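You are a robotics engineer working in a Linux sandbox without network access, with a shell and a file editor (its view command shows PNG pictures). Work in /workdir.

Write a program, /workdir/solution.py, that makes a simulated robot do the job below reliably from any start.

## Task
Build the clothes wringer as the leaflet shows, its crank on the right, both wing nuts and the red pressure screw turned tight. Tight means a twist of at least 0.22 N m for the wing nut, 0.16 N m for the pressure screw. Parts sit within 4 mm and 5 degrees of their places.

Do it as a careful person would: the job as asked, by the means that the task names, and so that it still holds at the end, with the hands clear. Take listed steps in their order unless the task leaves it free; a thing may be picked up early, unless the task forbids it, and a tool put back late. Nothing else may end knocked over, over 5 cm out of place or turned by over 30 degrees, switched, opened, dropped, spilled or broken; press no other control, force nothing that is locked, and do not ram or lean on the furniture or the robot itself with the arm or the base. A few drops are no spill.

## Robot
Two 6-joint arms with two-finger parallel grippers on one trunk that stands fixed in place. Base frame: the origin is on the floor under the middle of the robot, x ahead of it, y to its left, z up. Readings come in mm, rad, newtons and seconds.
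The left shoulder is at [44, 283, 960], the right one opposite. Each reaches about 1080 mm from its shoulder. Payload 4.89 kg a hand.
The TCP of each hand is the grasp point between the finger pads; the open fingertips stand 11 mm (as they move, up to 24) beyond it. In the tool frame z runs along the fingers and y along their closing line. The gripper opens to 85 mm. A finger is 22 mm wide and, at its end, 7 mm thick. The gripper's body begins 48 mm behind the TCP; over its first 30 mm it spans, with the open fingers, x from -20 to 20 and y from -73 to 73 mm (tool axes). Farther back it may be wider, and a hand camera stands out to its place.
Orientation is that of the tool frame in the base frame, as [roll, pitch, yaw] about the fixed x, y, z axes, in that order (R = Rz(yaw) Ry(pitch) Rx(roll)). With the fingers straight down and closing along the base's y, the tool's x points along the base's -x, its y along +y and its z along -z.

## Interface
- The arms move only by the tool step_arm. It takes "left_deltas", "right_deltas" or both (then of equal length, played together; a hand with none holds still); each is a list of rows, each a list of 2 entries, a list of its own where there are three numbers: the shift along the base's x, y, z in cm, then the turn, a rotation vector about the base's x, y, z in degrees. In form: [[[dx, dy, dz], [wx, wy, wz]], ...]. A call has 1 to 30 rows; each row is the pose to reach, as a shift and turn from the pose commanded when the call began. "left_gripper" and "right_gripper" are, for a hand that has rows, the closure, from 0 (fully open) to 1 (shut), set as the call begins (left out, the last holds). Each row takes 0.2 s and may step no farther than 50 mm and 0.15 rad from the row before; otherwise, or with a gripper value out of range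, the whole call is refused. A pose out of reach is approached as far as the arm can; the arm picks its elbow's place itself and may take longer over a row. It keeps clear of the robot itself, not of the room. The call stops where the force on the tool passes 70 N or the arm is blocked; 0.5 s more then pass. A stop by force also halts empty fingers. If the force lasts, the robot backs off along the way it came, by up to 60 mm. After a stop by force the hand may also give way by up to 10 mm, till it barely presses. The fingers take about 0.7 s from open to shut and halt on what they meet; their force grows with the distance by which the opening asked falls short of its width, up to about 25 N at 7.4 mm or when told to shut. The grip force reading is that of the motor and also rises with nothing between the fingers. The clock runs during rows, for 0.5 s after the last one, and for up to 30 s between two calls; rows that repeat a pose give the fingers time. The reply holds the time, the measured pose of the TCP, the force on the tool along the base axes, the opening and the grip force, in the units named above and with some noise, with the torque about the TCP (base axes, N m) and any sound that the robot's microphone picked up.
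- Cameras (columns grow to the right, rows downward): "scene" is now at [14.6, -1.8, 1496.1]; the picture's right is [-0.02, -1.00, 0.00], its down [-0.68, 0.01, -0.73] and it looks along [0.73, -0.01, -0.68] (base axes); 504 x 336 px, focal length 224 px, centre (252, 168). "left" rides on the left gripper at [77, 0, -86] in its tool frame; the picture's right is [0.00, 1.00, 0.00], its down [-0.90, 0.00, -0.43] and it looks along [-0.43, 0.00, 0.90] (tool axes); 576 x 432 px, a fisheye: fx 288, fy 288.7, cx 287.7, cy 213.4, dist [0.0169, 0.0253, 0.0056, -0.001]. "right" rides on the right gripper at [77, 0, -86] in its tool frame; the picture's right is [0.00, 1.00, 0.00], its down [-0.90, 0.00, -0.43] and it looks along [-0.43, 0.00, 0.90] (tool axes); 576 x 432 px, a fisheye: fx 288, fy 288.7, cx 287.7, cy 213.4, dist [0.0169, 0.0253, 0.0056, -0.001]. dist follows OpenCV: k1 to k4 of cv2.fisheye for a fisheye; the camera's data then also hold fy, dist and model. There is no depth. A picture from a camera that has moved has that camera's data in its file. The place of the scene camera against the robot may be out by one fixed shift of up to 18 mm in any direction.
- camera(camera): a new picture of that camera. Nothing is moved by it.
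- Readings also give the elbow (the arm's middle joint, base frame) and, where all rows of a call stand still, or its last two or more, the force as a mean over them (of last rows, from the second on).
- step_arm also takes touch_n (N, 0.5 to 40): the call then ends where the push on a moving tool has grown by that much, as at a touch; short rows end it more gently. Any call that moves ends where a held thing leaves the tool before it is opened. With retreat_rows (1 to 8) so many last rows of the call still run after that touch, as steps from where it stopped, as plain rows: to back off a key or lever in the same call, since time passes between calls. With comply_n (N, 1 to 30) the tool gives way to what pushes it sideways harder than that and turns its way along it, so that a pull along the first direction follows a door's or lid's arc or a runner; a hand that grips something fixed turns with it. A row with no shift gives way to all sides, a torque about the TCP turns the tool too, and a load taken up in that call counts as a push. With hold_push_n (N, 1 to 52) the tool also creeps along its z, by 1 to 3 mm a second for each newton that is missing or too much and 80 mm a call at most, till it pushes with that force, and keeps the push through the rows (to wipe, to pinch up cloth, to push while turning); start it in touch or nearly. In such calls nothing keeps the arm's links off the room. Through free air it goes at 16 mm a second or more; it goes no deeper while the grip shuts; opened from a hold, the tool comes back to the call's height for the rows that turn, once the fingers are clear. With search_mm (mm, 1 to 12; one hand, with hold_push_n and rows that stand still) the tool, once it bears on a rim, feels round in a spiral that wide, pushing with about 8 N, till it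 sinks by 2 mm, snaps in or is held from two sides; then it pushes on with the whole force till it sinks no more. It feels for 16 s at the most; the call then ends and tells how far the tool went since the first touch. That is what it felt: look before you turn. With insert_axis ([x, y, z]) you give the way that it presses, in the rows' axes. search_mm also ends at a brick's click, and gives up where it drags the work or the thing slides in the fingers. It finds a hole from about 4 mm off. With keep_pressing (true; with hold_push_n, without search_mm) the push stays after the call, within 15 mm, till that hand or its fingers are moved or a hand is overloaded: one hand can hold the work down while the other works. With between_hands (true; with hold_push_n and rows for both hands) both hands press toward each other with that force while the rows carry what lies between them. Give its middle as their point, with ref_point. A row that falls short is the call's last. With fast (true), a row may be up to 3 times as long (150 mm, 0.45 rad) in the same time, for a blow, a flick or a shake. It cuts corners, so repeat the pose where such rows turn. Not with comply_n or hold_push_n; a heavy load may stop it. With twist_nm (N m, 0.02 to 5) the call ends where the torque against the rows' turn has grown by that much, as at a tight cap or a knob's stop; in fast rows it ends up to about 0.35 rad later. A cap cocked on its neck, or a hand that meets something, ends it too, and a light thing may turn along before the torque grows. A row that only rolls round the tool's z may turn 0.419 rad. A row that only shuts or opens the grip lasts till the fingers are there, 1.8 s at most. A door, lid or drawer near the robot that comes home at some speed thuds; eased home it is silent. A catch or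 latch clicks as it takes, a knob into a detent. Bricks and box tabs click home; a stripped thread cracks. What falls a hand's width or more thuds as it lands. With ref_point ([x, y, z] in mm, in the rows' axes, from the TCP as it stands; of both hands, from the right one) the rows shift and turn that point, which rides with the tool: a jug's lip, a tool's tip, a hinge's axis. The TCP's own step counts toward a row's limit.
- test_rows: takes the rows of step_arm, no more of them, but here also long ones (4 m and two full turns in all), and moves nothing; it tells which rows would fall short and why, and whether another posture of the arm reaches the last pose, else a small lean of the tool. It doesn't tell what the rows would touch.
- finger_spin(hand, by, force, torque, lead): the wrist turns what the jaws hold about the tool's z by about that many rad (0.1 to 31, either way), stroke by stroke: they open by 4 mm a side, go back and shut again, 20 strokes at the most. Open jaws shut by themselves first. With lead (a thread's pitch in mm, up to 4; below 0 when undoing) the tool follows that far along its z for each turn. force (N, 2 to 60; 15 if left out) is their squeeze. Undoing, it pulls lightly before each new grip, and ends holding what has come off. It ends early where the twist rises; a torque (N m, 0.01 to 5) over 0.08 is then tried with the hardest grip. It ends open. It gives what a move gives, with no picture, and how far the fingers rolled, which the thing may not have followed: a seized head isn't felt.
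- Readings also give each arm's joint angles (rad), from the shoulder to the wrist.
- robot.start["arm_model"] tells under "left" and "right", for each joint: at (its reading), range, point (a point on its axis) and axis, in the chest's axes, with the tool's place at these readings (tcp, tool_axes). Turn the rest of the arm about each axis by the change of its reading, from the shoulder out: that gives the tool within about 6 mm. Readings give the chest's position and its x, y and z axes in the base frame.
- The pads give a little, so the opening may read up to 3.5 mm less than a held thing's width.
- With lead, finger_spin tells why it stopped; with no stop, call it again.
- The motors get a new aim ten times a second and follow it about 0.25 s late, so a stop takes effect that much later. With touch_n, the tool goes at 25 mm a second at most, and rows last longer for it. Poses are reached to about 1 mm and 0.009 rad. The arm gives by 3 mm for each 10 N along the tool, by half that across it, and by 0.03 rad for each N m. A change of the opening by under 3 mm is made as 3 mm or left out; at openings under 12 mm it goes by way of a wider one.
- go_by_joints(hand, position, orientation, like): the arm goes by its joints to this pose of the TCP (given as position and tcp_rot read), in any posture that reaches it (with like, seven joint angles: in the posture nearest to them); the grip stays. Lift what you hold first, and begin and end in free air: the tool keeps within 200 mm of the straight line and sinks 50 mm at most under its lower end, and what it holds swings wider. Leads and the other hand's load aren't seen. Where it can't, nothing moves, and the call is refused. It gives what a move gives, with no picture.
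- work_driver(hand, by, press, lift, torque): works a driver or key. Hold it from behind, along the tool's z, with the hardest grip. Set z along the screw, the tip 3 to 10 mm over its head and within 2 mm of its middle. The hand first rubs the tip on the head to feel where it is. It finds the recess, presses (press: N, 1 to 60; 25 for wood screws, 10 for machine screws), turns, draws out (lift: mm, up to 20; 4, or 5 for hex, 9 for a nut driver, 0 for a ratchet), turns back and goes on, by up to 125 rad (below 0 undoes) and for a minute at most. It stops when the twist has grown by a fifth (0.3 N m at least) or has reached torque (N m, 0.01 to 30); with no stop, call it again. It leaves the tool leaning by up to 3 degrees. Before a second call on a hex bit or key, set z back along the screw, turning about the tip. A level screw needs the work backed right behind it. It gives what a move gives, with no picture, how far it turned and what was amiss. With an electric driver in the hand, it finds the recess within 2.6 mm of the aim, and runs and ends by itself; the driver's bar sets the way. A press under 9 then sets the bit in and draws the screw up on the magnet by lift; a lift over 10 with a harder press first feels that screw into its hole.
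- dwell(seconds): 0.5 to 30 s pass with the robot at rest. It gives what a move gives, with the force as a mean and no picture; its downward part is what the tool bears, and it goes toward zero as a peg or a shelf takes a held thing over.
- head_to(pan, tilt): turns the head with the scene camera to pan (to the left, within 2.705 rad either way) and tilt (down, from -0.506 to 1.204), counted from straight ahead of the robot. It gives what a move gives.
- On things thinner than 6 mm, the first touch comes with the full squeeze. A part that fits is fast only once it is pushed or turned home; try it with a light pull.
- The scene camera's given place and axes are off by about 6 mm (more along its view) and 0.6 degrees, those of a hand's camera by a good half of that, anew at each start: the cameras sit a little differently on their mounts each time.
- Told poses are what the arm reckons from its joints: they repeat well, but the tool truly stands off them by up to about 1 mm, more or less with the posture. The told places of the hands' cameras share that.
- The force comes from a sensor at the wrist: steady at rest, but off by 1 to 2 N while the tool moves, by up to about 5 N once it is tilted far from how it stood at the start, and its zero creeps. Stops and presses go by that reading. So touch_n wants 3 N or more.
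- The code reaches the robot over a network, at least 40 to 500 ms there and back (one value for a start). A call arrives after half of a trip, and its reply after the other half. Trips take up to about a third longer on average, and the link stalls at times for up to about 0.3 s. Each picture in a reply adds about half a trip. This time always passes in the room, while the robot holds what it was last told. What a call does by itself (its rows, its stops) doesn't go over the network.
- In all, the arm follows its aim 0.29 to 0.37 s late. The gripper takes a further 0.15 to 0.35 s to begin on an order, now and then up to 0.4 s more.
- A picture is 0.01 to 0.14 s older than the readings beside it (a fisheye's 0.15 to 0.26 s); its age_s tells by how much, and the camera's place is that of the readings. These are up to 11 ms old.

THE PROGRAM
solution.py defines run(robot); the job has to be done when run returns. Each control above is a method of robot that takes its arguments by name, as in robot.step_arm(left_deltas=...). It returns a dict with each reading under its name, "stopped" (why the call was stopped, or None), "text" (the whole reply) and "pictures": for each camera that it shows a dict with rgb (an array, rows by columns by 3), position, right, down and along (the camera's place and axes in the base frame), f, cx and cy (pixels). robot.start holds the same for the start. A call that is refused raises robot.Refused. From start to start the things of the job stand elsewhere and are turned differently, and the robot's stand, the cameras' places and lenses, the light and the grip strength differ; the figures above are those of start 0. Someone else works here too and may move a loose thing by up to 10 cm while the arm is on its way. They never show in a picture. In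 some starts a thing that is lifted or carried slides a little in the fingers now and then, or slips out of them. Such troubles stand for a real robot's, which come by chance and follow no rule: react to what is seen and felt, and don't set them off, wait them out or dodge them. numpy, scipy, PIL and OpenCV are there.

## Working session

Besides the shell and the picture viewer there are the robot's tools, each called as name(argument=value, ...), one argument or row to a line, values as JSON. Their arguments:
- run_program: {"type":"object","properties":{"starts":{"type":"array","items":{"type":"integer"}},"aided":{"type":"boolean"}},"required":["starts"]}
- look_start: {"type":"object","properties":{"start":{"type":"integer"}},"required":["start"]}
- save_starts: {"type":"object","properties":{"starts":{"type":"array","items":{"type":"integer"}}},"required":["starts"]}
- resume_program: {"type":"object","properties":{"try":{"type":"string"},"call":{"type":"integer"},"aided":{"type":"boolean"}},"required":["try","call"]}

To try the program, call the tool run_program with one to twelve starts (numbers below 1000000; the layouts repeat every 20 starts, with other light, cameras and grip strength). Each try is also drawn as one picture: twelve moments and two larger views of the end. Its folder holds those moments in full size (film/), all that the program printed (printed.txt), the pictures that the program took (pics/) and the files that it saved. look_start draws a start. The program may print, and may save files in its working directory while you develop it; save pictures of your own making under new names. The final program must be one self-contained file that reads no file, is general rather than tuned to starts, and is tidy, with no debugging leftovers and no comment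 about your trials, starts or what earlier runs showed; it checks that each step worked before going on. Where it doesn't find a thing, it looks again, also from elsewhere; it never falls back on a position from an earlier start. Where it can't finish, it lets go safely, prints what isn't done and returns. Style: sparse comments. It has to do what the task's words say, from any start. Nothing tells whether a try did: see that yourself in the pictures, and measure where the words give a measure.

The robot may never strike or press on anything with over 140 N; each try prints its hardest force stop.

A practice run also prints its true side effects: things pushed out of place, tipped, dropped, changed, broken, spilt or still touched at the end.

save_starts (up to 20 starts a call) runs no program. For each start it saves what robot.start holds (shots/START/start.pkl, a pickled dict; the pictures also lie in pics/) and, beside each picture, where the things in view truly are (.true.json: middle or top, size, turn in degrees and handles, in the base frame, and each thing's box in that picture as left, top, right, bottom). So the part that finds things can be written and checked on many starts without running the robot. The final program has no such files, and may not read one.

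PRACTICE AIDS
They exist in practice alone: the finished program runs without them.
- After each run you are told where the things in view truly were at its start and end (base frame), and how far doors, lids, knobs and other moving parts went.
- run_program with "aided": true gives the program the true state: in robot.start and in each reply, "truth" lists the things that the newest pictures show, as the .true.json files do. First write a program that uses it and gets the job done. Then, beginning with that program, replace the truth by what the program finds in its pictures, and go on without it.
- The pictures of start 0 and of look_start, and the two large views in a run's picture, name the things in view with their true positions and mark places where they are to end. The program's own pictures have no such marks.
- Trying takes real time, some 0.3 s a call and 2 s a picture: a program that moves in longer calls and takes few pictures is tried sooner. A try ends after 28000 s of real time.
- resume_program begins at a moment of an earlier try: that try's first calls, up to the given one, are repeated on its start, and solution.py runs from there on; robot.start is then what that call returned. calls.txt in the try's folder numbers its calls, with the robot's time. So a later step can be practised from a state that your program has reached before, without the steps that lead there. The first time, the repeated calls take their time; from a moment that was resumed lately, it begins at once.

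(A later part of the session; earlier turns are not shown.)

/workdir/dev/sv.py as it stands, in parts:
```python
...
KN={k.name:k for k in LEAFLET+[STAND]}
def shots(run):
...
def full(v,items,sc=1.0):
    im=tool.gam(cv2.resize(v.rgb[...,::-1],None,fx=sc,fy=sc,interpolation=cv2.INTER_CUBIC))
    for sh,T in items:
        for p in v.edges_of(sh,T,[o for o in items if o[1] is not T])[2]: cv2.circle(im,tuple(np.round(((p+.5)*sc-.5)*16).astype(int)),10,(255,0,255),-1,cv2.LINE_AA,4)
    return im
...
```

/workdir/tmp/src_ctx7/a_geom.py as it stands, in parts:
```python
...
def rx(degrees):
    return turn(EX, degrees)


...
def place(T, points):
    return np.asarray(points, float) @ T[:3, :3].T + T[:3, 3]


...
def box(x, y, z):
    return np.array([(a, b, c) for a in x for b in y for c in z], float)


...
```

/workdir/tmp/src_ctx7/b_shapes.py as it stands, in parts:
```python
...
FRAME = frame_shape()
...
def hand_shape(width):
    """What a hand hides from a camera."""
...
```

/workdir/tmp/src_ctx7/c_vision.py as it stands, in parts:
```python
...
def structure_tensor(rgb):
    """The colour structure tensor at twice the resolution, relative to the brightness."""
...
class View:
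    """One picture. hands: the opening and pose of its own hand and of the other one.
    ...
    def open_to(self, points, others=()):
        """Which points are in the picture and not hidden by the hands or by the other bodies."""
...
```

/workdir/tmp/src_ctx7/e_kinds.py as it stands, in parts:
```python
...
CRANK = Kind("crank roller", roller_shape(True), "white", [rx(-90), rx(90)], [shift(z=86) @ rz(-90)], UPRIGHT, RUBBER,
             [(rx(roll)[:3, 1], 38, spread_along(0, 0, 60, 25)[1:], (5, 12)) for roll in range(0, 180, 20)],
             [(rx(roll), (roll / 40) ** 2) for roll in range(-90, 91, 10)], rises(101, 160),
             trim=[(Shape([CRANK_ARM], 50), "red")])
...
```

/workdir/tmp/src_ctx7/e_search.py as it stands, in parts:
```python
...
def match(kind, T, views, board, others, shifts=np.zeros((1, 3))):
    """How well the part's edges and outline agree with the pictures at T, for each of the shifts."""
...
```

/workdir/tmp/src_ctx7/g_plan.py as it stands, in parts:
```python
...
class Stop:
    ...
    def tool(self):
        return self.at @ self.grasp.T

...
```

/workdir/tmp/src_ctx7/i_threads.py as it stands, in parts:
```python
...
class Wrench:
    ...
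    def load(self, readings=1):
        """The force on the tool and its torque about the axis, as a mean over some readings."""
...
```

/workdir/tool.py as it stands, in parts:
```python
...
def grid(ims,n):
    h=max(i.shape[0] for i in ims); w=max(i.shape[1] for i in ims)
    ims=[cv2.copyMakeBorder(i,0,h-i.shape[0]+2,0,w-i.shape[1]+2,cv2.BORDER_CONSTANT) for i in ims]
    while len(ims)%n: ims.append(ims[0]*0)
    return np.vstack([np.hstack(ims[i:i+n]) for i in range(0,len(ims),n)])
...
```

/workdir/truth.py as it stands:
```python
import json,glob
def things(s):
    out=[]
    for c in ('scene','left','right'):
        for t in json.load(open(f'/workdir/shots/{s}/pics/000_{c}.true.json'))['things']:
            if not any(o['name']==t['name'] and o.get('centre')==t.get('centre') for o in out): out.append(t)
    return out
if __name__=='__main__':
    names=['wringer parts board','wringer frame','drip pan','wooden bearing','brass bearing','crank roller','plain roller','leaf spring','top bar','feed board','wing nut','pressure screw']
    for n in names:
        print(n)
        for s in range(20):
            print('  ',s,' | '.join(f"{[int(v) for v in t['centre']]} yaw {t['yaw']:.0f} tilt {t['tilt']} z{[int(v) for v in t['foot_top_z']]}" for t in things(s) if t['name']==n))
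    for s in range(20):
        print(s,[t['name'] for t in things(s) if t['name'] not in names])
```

```bash
cd /workdir && export OMP_NUM_THREADS=1 OPENBLAS_NUM_THREADS=1; cat > tmp/w9.py <<'E'
import sys; sys.path[:0]=['/workdir/dev']
from sv import *
def views_of(s):
    vs=[]
    for d in s['views']:
        v=View.__new__(View); vars(v).update(d); v.rgb=cv2.imdecode(d['rgb'],1); v.colours=None; v.tensor=structure_tensor(v.rgb); v.blockers=[(hand_shape(round(v.width)),d['blockers'][0][1])]; vs.append(v)
    return vs
ims=[]
for n in (41,42,48,51):
    run=f'023_start{n}'; S=pickle.load(open(f'/workdir/runs/{run}/shots.pkl','rb')); St=pickle.load(open(f'/workdir/runs/{run}/states.pkl','rb')); out=[]
    for nm,step in (('plain roller',5),('brass bearing',7),('leaf spring',8),('top bar',9),('feed board',13)):
        ss=[s for s in S if s['bodies'][0][0]==nm][-(1 if nm!='feed board' else 4):]; vs=[v for s in ss for v in views_of(s)]; F=St[step]['frame']
        others=[(FRAME,F)]+[(KN[a].shape,T) for a,T,seated in St[step]['parts'] if seated and a!='crank roller']
        rolls=np.arange(-40,41,2); sc=[match(CRANK,F@CRANK.seats[0]@rx(r),vs,St[0]['board'],others)[0] for r in rolls]; out.append('%s %d(%.2f)'%(nm[:5],rolls[np.argmax(sc)],max(sc)-np.median(sc)))
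    print(n,out)
    v=max(vs,key=lambda v:v.open_to(place(F,box([0],[-135,-160],[24,50,86])),others).sum()); ims.append(full(v,[(CRANK.shape,F@CRANK.seats[0])],0.68))
cv2.imwrite('/workdir/tmp/a.png',tool.grid(ims,4))
E
python3 tmp/w9.py; python3 -c "
import truth; print([t for t in truth.things(3) if 'roller' in t['name']])"
```

```text
41 ['plain -10(0.15)', 'brass -8(0.12)', 'leaf  -8(0.10)', 'top b 18(0.02)', 'feed  -12(0.16)']
42 ['plain -2(0.11)', 'brass -14(0.11)', 'leaf  -10(0.14)', 'top b -36(0.02)', 'feed  -8(0.11)']
48 ['plain -10(0.20)', 'brass -4(0.08)', 'leaf  -16(0.01)', 'top b -10(0.12)', 'feed  -8(0.13)']
51 ['plain -12(0.04)', 'brass -10(0.11)', 'leaf  18(0.02)', 'top b -40(0.01)', 'feed  -12(0.14)']
[{'name': 'crank roller', 'centre': [779.0, -192.0, 771.0], 'size': [311.0, 38.0, 91.0], 'yaw': 0.0, 'tilt': 90, 'foot_top_z': [752.0, 790.0], 'box': [269, 173, 284, 218]}, {'name': 'plain roller', 'centre': [750.0, 314.0, 771.0], 'size': [252.0, 38.0, 38.0], 'yaw': 0.0, 'tilt': 11, 'foot_top_z': [749.0, 793.0], 'box': [170, 185, 185, 223]}]
```

View /workdir/tmp/a.png

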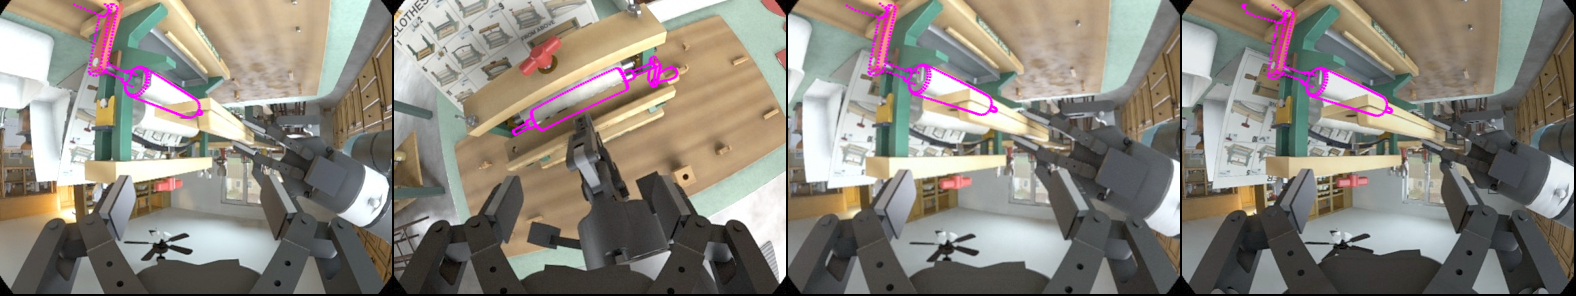

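```bash
cd /workdir && wc -l src/*.py && cat mk.sh && cat src/a_geom.py src/d_kin.py
```

```text
   188 src/a_geom.py
   142 src/b_shapes.py
   210 src/c_vision.py
   155 src/d_kin.py
   119 src/e_kinds.py
   262 src/e_search.py
   194 src/f_cell.py
   248 src/g_plan.py
   374 src/h_hands.py
   202 src/i_threads.py
    13 src/j_run.py
  2107 total
python3 /workdir/build.py "$@"
import copy
import itertools
from collections import namedtuple
from contextlib import suppress
from functools import cached_property, lru_cache, reduce

import cv2
import numpy as np
from scipy.spatial import ConvexHull
from scipy.spatial.distance import cdist
from scipy.spatial.transform import Rotation

# ---------------------------------------------------------------- geometry (mm, 4x4 poses)

EX, EY, EZ = np.eye(3)


def unit(v):
    v = np.asarray(v, float)
    return v / np.linalg.norm(v, axis=-1, keepdims=True)


def pose(p=(0, 0, 0), R=np.eye(3)):
    T = np.eye(4)
    T[:3, :3], T[:3, 3] = R, p
    return T


def shift(x=0, y=0, z=0):
    return pose((x, y, z))


def rotation(vector):
    return Rotation.from_rotvec(vector).as_matrix()


def rotvec(R):
    return Rotation.from_matrix(R[..., :3, :3]).as_rotvec()


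def turn(axis, degrees):
    return pose(R=rotation(unit(axis) * np.radians(degrees)))


def rx(degrees):
    return turn(EX, degrees)


def ry(degrees):
    return turn(EY, degrees)


def rz(degrees):
    return turn(EZ, degrees)


def inv(T):
    return pose(-T[:3, :3].T @ T[:3, 3], T[:3, :3].T)


def place(T, points):
    return np.asarray(points, float) @ T[:3, :3].T + T[:3, 3]


def nudged(T, d):
    """T shifted by d[:3] and turned about its own origin by d[3:], in the outer axes."""
    return pose(T[:3, 3] + d[:3], rotation(d[3:]) @ T[:3, :3])


def difference(A, B):
    return np.r_[A[:3, 3] - B[:3, 3], rotvec(A[:3, :3] @ B[:3, :3].T)]


def apart(A, B):
    d = difference(A, B)
    return np.linalg.norm(d[:3]), np.degrees(np.linalg.norm(d[3:]))


def blend(A, B, share):
    return nudged(A, share * difference(B, A))


def heading(T):
    return np.degrees(np.arctan2(T[1, 0], T[0, 0]))


def slope(a, b=EZ):
    return np.degrees(np.arccos(np.clip(unit(a) @ unit(b), -1, 1)))


def box(x, y, z):
    return np.array([(a, b, c) for a in x for b in y for c in z], float)


def prism(outline, axis, ends):
    return np.array([np.insert(np.array(p, float), axis, e) for p in outline for e in ends])


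def rod(axis, profile, at=(0, 0), sides=20):
    """A convex turned body; profile holds (place along the axis, radius)."""
    a = np.arange(sides) * 2 * np.pi / sides
    ring = np.c_[np.cos(a), np.sin(a)]
    return np.vstack([np.insert(at + r * ring, axis, s, axis=1) for s, r in profile])


def mirrored(axis, *solids):
    sign = np.where(np.arange(3) == axis, -1, 1)
    return [s * k for s in solids for k in (1, sign)]


class Shape:
    """A union of convex solids, with points along its edges; rims are circles drawn on its faces."""

    def __init__(self, solids, step, rims=()):
        self.corners = np.vstack(solids)
        self.low, self.high = np.array([s.min(0) for s in solids]), np.array([s.max(0) for s in solids])
        self.middle = (self.low.min(0) + self.high.max(0)) / 2
        self.half = (self.high.max(0) - self.low.min(0)) / 2
        planes, edges = [], []
        for solid in solids:
            hull = ConvexHull(solid)
            planes.append(np.unique(hull.equations.round(5), axis=0))
            for i, (corners, neighbours) in enumerate(zip(hull.simplices, hull.neighbors)):
                for k, j in enumerate(neighbours):
                    n, m = hull.equations[[i, j], :3]
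                    if i < j and n @ m < 0.9995:
                        a, b = solid[np.delete(corners, k)]
                        count = max(1, round(np.linalg.norm(b - a) / step))
                        share = np.linalg.norm(b - a) / step / count
                        edges += [np.r_[a + (b - a) * (s + 0.5) / count, unit(b - a), n, m, share]
                                  for s in range(count)]
        self.planes = np.vstack(planes)
        self.first = np.cumsum([0] + [len(p) for p in planes[:-1]])
        edges = np.array(edges)
        p, n, m = edges[:, :3], edges[:, 6:9], edges[:, 9:12]
        square = lambda a, b: unit(a - b * (a * b).sum(1, keepdims=True))
        seam = ((self.distance(p + 0.3 * square(m, n) - 0.05 * n) < 0)
                & (self.distance(p + 0.3 * square(m, n) + 0.05 * n) > 0))
        seam |= ((self.distance(p + 0.3 * square(n, m) - 0.05 * m) < 0)
                 & (self.distance(p + 0.3 * square(n, m) + 0.05 * m) > 0))
        edges = [edges[~seam & (self.distance(p) > -0.02)]]
        for x, y, z, radius, up in rims:
            count = max(10, round(2 * np.pi * radius / min(step, 2)))
            for a in np.arange(count) * 2 * np.pi / count:
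                out = np.array([np.cos(a), np.sin(a), 0])
                edges.append(np.r_[(x, y, z) + radius * out, np.cross(EZ, out), up * EZ, up * EZ, 1][None])
        edges = np.vstack(edges)
        self.points, self.tangents, self.left, self.right = (edges[:, k:k + 3] for k in (0, 3, 6, 9))
        self.shares = edges[:, 12]
        bend = (self.left * self.right).sum(1)
        self.sharp = (bend < 0.8) | (bend > 0.9999)

    def distance(self, points):
        """A lower bound of the distance to the shape, below zero inside it."""
        d = points @ self.planes[:, :3].T + self.planes[:, 3]
        return np.maximum.reduceat(d, self.first, axis=1).min(1)

    def gap(self, points):
        """As distance, but exact at the corners of boxes."""
        d = np.maximum.reduceat(points @ self.planes[:, :3].T + self.planes[:, 3], self.first, axis=1)
        beyond = np.maximum(np.maximum(self.low - points[:, None], points[:, None] - self.high), 0)
        return np.where(d > 0, np.maximum(d, np.sqrt((beyond * beyond).sum(2))), d).min(1)

    @cached_property
    def spheres(self):
        step = 4 + self.half.max() / 25
        axes = [np.linspace(-h + step / 3, h - step / 3, int(2 * h / step) + 1) for h in self.half]
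        points = self.middle + box(*axes)
        points = points[self.gap(points) < step / 3]
        return np.c_[points, np.full(len(points), step / 2)]

    def blocks(self, eye, points, through=False):
        """Whether the shape lies on the line from the eye to each point (or on its extension)."""
        if len(points) > 2000:
            return np.concatenate([self.blocks(eye, some, through) for some in np.array_split(points, len(points) // 1000)])
        start = self.planes[:, :3] @ eye + self.planes[:, 3] + 0.05
        rate = (points - eye) @ self.planes[:, :3].T
        rate[np.abs(rate) < 1e-9] = 1e-9
        t = -start / rate
        enter = np.maximum.reduceat(np.where(rate < 0, t, 0), self.first, axis=1)
        leave = np.minimum.reduceat(np.where(rate > 0, t, 1e3 if through else 1), self.first, axis=1)
        return (enter < leave).any(1)

    def seen_edges(self, eye):
        sight = eye - self.points
        a, b = (sight * self.left).sum(1) > 0, (sight * self.right).sum(1) > 0
        index = np.flatnonzero((a != b) | (a & self.sharp))
        return index[~self.blocks(eye, self.points[index])]


# ---------------------------------------------------------------- kinematics, collisions and paths

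UPPER_ARM, FOREARM, WRIST_SIDE, WRIST_LINK, HAND = 425.0, 392.0, 134.0, 100.0, 242.0
JOINT_LOW = np.array([-1.5, -1.2, 0.25, -1.0, 0.3, -2.95])
JOINT_HIGH = np.array([1.5, 1.85, 2.7, 4.6, 2.84, 2.95])
LEVERS = np.array([900, 900, 600, 350, 300, 150])
DOWN = np.diag([-1.0, 1, -1, 1])
LENS = np.array([77.0, 0, -86])
SIGHT = unit([-0.43, 0, 0.9])

# Spheres over the links: weights of (root, elbow, wrist, bend, head, link axis, sideways axis), and the radius.
LINK_SPHERES = np.array(
    [(0, 0, 0, 1, 0, k, 0, 48) for k in (-20, 10, 40, 70)]
    + [(0, 0, 1, 0, 0, 0, k, 50) for k in (-100, -70, -40, -10, 20)]
    + [(0, -0.05, 1.05, 0, 0, 0, k, 52) for k in (-30, 0)]
    + [(0, k, 1 - k, 0, 0, 0, 0, 50 + 16 * k) for k in np.linspace(0.1, 1, 10)]
    + [(k, 1 - k, 0, 0, 0, 0, -138, 68) for k in np.linspace(0, 0.75, 6)])


def dot(a, b):
    return (a * b).sum(-1)


class Linkage:
    """One arm in its elbow-up posture; side is 1 on the left and -1 on the right."""

    def __init__(self, side, root):
        self.side, self.root = side, root

    def chain(self, qs):
        """The tool poses and link spheres for rows of joint angles."""
        s, q = self.side, np.reshape(qs, (-1, 6)).T[..., None]
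        out, across = np.cos(q[0]) * EX - s * np.sin(q[0]) * EY, s * np.sin(q[0]) * EX + np.cos(q[0]) * EY
        way = lambda angle: np.sin(angle) * out + np.cos(angle) * EZ
        elbow = self.root + UPPER_ARM * way(q[1])
        wrist = elbow + FOREARM * way(q[1] + q[2])
        link = way(q[1] + q[2] - q[3] + np.pi / 2)
        z = np.sin(q[4]) * np.cross(across, link) - s * np.cos(q[4]) * across
        x = -np.cos(q[5]) * link + s * np.sin(q[5]) * np.cross(z, link)
        bend = wrist - s * WRIST_SIDE * across
        head = bend + WRIST_LINK * link
        tools = np.tile(np.eye(4), (len(z), 1, 1))
        tools[:, :3] = np.stack([x, np.cross(z, x), z, head + HAND * z], 2)
        centres = LINK_SPHERES[:, :7] @ np.stack([self.root + 0 * z, elbow, wrist, bend, head, link, s * across], 1)
        return tools, np.dstack([centres, np.tile(LINK_SPHERES[:, 7], (len(z), 1))])

    def spheres(self, qs, hand):
        tools, links = self.chain(qs)
        return np.concatenate([carried(tools, hand), links], 1)

    def joints(self, tools, slack=0.0):
        """The joint angles for tool poses; NaN where one is out of reach."""
        s, tools = self.side, np.asarray(tools)
        x, z = tools[..., :3, 0], tools[..., :3, 2]
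        head = tools[..., :3, 3] - HAND * z - self.root
        radius2 = head[..., 0] ** 2 + head[..., 1] ** 2 - WRIST_SIDE ** 2
        azimuth = np.arctan2(head[..., 1], head[..., 0]) + s * np.arctan2(WRIST_SIDE, np.sqrt(np.abs(radius2)))
        out = np.stack([np.cos(azimuth), np.sin(azimuth), 0 * azimuth], -1)
        across = out[..., [1, 0, 2]] * (-1, 1, 0)
        link = unit(np.cross(z, across) + 1e-9)
        r, h = dot(head - WRIST_LINK * link, out), head[..., 2] - WRIST_LINK * link[..., 2]
        cosine = np.clip((r * r + h * h - UPPER_ARM ** 2 - FOREARM ** 2) / (2 * UPPER_ARM * FOREARM), -1, 1)
        elbow = np.arccos(cosine)
        shoulder = np.arctan2(r, h) - np.arctan2(FOREARM * np.sin(elbow), UPPER_ARM + FOREARM * cosine)
        pitch = shoulder + elbow + np.pi / 2 - np.arctan2(dot(link, out), link[..., 2])
        q = np.stack([-s * azimuth, shoulder, elbow, (pitch + 1.3) % (2 * np.pi) - 1.3,
                      np.arccos(np.clip(-s * dot(z, across), -1, 1)),
                      np.arctan2(s * dot(x, np.cross(z, link)), -dot(x, link))], -1)
        fine = np.all((q > JOINT_LOW - slack) & (q < JOINT_HIGH + slack), -1) & (radius2 > 1e4)
        return np.where(fine[..., None], q, np.nan)

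    def along(self, tools, slack=0.0):
        """The joint angles for a run of nearby poses, or None unless the arm passes through all of them."""
        qs = self.joints(tools, slack)
        return None if np.isnan(qs).any() or np.abs(np.diff(qs, axis=0)).max(initial=0) > 1 else qs


def strain(q):
    """A cost for postures near the stretched elbow, the straight wrist or the end of the last joint."""
    excess = [3 * (0.55 - q[..., 2]), 3 * (abs(q[..., 4] - np.pi / 2) - 1), 2 * (abs(q[..., 5]) - 2.6)]
    return np.maximum(excess, 0).sum(0)


def carried(poses, spheres):
    poses = np.reshape(poses, (-1, 4, 4))
    centres = spheres[:, :3] @ poses[:, :3, :3].transpose(0, 2, 1) + poses[:, None, :3, 3]
    return np.dstack([centres, np.tile(spheres[:, 3], (len(poses), 1))])


class Cloud:
    """Spheres as an obstacle."""

    def __init__(self, spheres):
        self.centres, self.radii = spheres[:, :3], spheres[:, 3:]
        low, high = (self.centres - self.radii).min(0), (self.centres + self.radii).max(0)
        self.middle, self.half = (low + high) / 2, (high - low) / 2

    def gap(self, points):
        return (cdist(self.centres, points) - self.radii).min(0)


def clearance(spheres, obstacles, cap=15.0):
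    """For each set of spheres, its least distance from the obstacles, counted up to cap."""
    flat = spheres.reshape(-1, 4)
    least = np.full(len(flat), float(cap))
    for shape, T in obstacles:
        points = (flat[:, :3] - T[:3, 3]) @ T[:3, :3]
        beyond = np.abs(points - shape.middle) - shape.half
        near = np.flatnonzero(np.maximum(np.maximum(beyond[:, 0], beyond[:, 1]), beyond[:, 2]) - flat[:, 3] < least)
        for k in range(0, len(near), 4000):
            some = near[k:k + 4000]
            least[some] = np.minimum(least[some], shape.gap(points[some]) - flat[some, 3])
    return least.reshape(spheres.shape[:2]).min(1, initial=cap)


def find_path(linkage, start, goal, hand, obstacles, margin=14):
    """A smooth curve of joint angles that keeps clear of the obstacles, or None."""
    rise, draw_in = np.array([0, -1, 0, -1, 0, 0]), np.array([0, -0.55, 1, 0.45, 0, 0])
    random = np.random.default_rng(0)
    detours = [(k * rise, k * rise) for k in (0, 0.12, 0.25, 0.4)]
    for size in np.linspace(0.3, 1.1, 90):
        detours.append([size * (random.uniform(0, 0.8) * rise + random.uniform(-0.1, 1.3) * draw_in
                                + random.normal(0, (0.2, 0, 0, 0.4, 0.4, 0.5))) for _ in range(2)])
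    ends = clearance(linkage.spheres([start, goal], hand), obstacles, margin) - 1.5
    for first, second in detours if ends.min() > -5 else ():
        knots = np.array([start, 0.85 * start + 0.15 * goal + first, 0.15 * start + 0.85 * goal + second, goal])
        span = np.abs(np.diff(knots, axis=0) * LEVERS).sum()
        u = np.linspace(0, 1, int(span / 15) + 8)[:, None]
        qs = np.hstack([(1 - u) ** 3, 3 * u * (1 - u) ** 2, 3 * u * u * (1 - u), u ** 3]) @ knots
        low, high = np.min([JOINT_LOW, start, goal], 0) - 1e-6, np.max([JOINT_HIGH, start, goal], 0) + 1e-6
        if np.any((qs < low) | (qs > high)):
            continue
        away = [np.linalg.norm((qs - q) * LEVERS, axis=1) for q in (start, goal)]
        needed = np.minimum(margin, np.minimum(*(end + 0.08 * d for end, d in zip(ends, away))))
        if all(np.all(clearance(linkage.spheres(qs[k::6], hand), obstacles, margin) >= needed[k::6])
               for k in (0, 3, 1, 4, 2, 5)):
            return qs
    return None


def timed(linkage, qs):
    """The tool poses, one for each row, that play a curve of joint angles with a soft start and stop."""
    tools = linkage.chain(qs)[0]
    turns = np.linalg.norm(rotvec(tools[1:, :3, :3] @ tools[:-1, :3, :3].transpose(0, 2, 1)), axis=1)
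    rows = np.max([np.linalg.norm(np.diff(tools[:, :3, 3], axis=0), axis=1) / 44, turns / 0.135,
                   np.abs(np.diff(qs, axis=0)).max(1) / 0.17], 0)
    clock = np.r_[0, np.cumsum(rows + 1e-9)]
    count = int(clock[-1]) + 3
    pace = np.minimum(np.minimum(np.arange(count) + 1, count - np.arange(count)) * 0.4, 1)
    moments = np.cumsum(pace) / pace.sum() * clock[-1]
    if np.diff(np.r_[0, moments]).max() > 1:
        moments = np.linspace(0, clock[-1], count + 1)[1:]
    return list(linkage.chain(np.column_stack([np.interp(moments, clock, q) for q in qs.T]))[0])
```

```bash
cd /workdir && cat src/f_cell.py
```

```text
# ---------------------------------------------------------------- the robot and what it knows of the table

OPEN = 85
TOUCH = 4.0
GIVE = 5.0  # the newtons that push the tool aside by a millimetre
AIMS = np.array([rz(azimuth) @ ry(-lean) @ DOWN @ rz(roll) for lean in (5, 20, 35, 50, 65, 80)
                 for azimuth in range(0, 360, 90 if lean < 10 else 20) for roll in range(0, 360, 45)])


class Setback(Exception):
    """A step went wrong and has to be thought over."""


class OutOfReach(Setback):
    pass


class Part:
    def __init__(self, kind):
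        self.kind, self.shape = kind, kind.shape
        self.T, self.seat, self.misses = None, None, []

    @property
    def seated(self):
        return self.seat is not None

    @property
    def middle(self):
        return place(self.T, self.shape.middle)


class Arm:
    def __init__(self, name, side, start):
        self.name, self.side = name, side
        self.linkage = Linkage(side, np.add(start["chest position"], start["arm_model"][name]["point"][0]))
        self.home = shift(500, side * 440, 1080) @ DOWN
        self.mount, self.load, self.grip, self.other, self.way_out = np.eye(4), None, None, None, []
        self.jams = 0
        self.read(start)
        self.parked = self.cloud([self.home])

    def read(self, reply):
        get = lambda key: np.array(reply[f"{self.name}_{key}"], float)
        self.T = pose(get("position"), Rotation.from_euler("xyz", get("tcp_rot")).as_matrix())
        self.q, self.width = np.delete(get("joint angles"), 2), float(get("gripper_width"))
        self.force, self.torque = get("contact_force"), get("wrist_torque")
        if self.load:
            self.load.T = self.T @ self.grip

    def hand(self, width=None, slide=0):
        """The spheres of the hand and its load, in the tool's axes, with room for the load to pivot by so many degrees."""
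        spheres = [hand_spheres(round(self.width if width is None else width))]
        if self.load:
            spheres += list(carried([ry(degrees) @ self.grip for degrees in {-slide, 0, slide}], self.load.shape.spheres))
        return np.vstack(spheres)

    def cloud(self, poses=()):
        qs = self.linkage.joints(poses, 0.1) if len(poses) else self.q
        return Cloud(self.linkage.spheres(qs, self.hand()).reshape(-1, 4)), np.eye(4)

    def blocker(self):
        return hand_shape(round(self.width)), self.T


class Cell:
    def __init__(self, robot):
        self.robot = robot
        self.arms = [Arm("left", 1, robot.start), Arm("right", -1, robot.start)]
        self.arms[0].other, self.arms[1].other = self.arms[::-1]
        self.board, self.frame, self.parts, self.close_ups = None, None, [], []

    def bodies(self, *without):
        """The frame and the parts, as pairs of shape and pose."""
        return [(FRAME, self.frame)] + [(p.shape, p.T) for p in self.parts if p.T is not None and p not in without]

    def obstacles(self, *without):
        if self.frame is None:
            return [(TRUNK, np.eye(4))]
        held = [arm.load for arm in self.arms]
        return ([(shape, self.board) for shape in (TABLE, BOARD, FIXTURES, KEEP_OUT)] + [(TRUNK, np.eye(4))]
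                + self.bodies(*without, *held))

    def surroundings(self, arm):
        """What an arm keeps clear of on its free ways."""
        return self.obstacles() + [arm.other.cloud()] + ([] if self.board is None else [(LAYER, self.board)])

    def follow(self, arm, poses, width=None, **options):
        """Plays tool poses as rows; returns whether a touch or a twist ended them early."""
        base = arm.T
        if width is not None:
            options[arm.name + "_gripper"] = float(np.clip(1 - width / 85.3, 0, 1))
        for k in range(0, len(poses), 30):
            steps = [difference(T, base) for T in poses[k:k + 30]]
            rows = [[(d[:3] / 10).tolist(), np.degrees(d[3:]).tolist()] for d in steps]
            try:
                reply = self.robot.step_arm(**{arm.name + "_deltas": rows}, **options)
            except self.robot.Refused as error:
                raise Setback(f"a move was refused: {error}")
            for each in self.arms:
                each.read(reply)
            stopped = reply["stopped"] or ""
            if "left the tool" in stopped or any(each.load and each.width < 1 for each in self.arms):
                raise Setback("the part slipped out of the fingers")
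            if "asked" in stopped:
                return True
            if stopped:
                raise Setback(stopped)
            if "out of reach" in reply["text"]:
                note("  short", [l for l in reply["text"].split("\n") if "out of reach" in l], arm.T[:3, 3], arm.q)
                raise OutOfReach("a pose was out of reach")
            base = poses[k:k + 30][-1]
        return False

    def line(self, arm, goal, pace=30, **options):
        """Moves the tool straight to the goal, by pace mm a row."""
        mm, degrees = apart(goal, arm.T)
        count = int(max(mm / pace, degrees / 7)) + 1
        return self.follow(arm, [blend(arm.T, goal, (k + 1) / count) for k in range(count)] + [goal], **options)

    def feel(self, arm, goal, force=TOUCH):
        """Moves the tool straight to the goal till it meets something twice in one place; returns whether it has."""
        touch = None
        while self.line(arm, goal, touch_n=force):
            if touch is not None and apart(goal, touch)[0] - apart(goal, arm.T)[0] < 2:
                return True
            touch = arm.T
        return False

    def settle(self, arm, goal):
        for _ in range(3):
            mm, degrees = apart(goal, arm.T)
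            if mm < 0.25 and degrees < 0.12:
                break
            self.line(arm, goal, 10)

    def jaws(self, arm, width):
        self.follow(arm, [arm.T], width)

    def path_to(self, arm, goal, width=None):
        q = arm.linkage.joints(goal, 0.05)
        if np.isnan(q).any():
            return None
        for slide in (9, 0) if arm.load and arm.load.kind.long else (0,):
            hand = np.unique(np.vstack([arm.hand(None, slide), arm.hand(width)]), axis=0)
            path = find_path(arm.linkage, arm.q, q, hand, self.surroundings(arm))
            if path is not None:
                return path
        return None

    def travel(self, arm, goal, width=None, path=None):
        path = self.path_to(arm, goal, width) if path is None else path
        if path is None:
            raise Setback("there is no free way for the arm")
        self.follow(arm, timed(arm.linkage, path) + [goal], width)

    def park(self, arm):
        if apart(arm.T, arm.home)[0] > 20:
            self.travel(arm, arm.home)

    def view(self, arm):
        picture = self.robot.camera(camera=arm.name)["pictures"][arm.name]
        return View(picture, arm.name, arm.mount, [(each.width, each.T) for each in (arm, arm.other)])

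    def look(self, arm, points, distance, lean=25, unlike=(), hiders=(), shun=(), width=OPEN):
        """Takes a picture of the points from about this distance and lean, and from another side than the
        views in unlike. Returns None where the arm finds no such place."""
        centre, tools, reaches = points.mean(0), np.tile(AIMS @ ry(18), (3, 1, 1)), np.repeat((1, 1.3, 1.7), len(AIMS))
        sights = np.tile(AIMS[:, :3, 2], (3, 1))
        tools[:, :3, 3] = centre - distance * reaches[:, None] * sights - tools[:, :3, :3] @ LENS
        qs = arm.linkage.joints(tools, -0.05)
        costs = 0.5 * np.abs(qs - arm.q).max(1) + strain(qs) + np.abs(slope(sights, -EZ) - lean) / 25 + 4 * (reaches - 1)
        for view in unlike:
            costs += np.maximum(50 - slope(sights, centre - view.eye), 0) / 15
            costs += np.maximum(60 - slope(tools[:, :3, 1], view.T[:3, 0]), 0) / 60 * (view.name == arm.name)
        options = [(costs[k], qs[k], tools[k]) for k in np.argsort(costs)[:np.isfinite(costs).sum()]]
        obstacles, hand, rated = self.surroundings(arm) + list(shun), arm.hand(width), []
        for cost, q, T in options:
            if len(rated) > 4 and cost > sorted(r[0] for r in rated)[2]:
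                break
            if clearance(arm.linkage.spheres(q, hand), obstacles, 18)[0] >= 18:
                eye = place(T, LENS)
                seen = unit(points - eye) @ T[:3, :3] @ SIGHT > 0.72
                for shape, at in [(hand_shape(width), T), arm.other.blocker(), *hiders]:
                    seen &= ~shape.blocks(place(inv(at), eye), place(inv(at), points))
                rated.append((cost + 6 * (1 - seen.mean()), T))
        for _, T in sorted(rated, key=lambda r: r[0])[:6]:
            path = self.path_to(arm, T, width)
            if path is not None:
                with suppress(OutOfReach):
                    self.travel(arm, T, width, path)
                    return self.view(arm)
        return None
```

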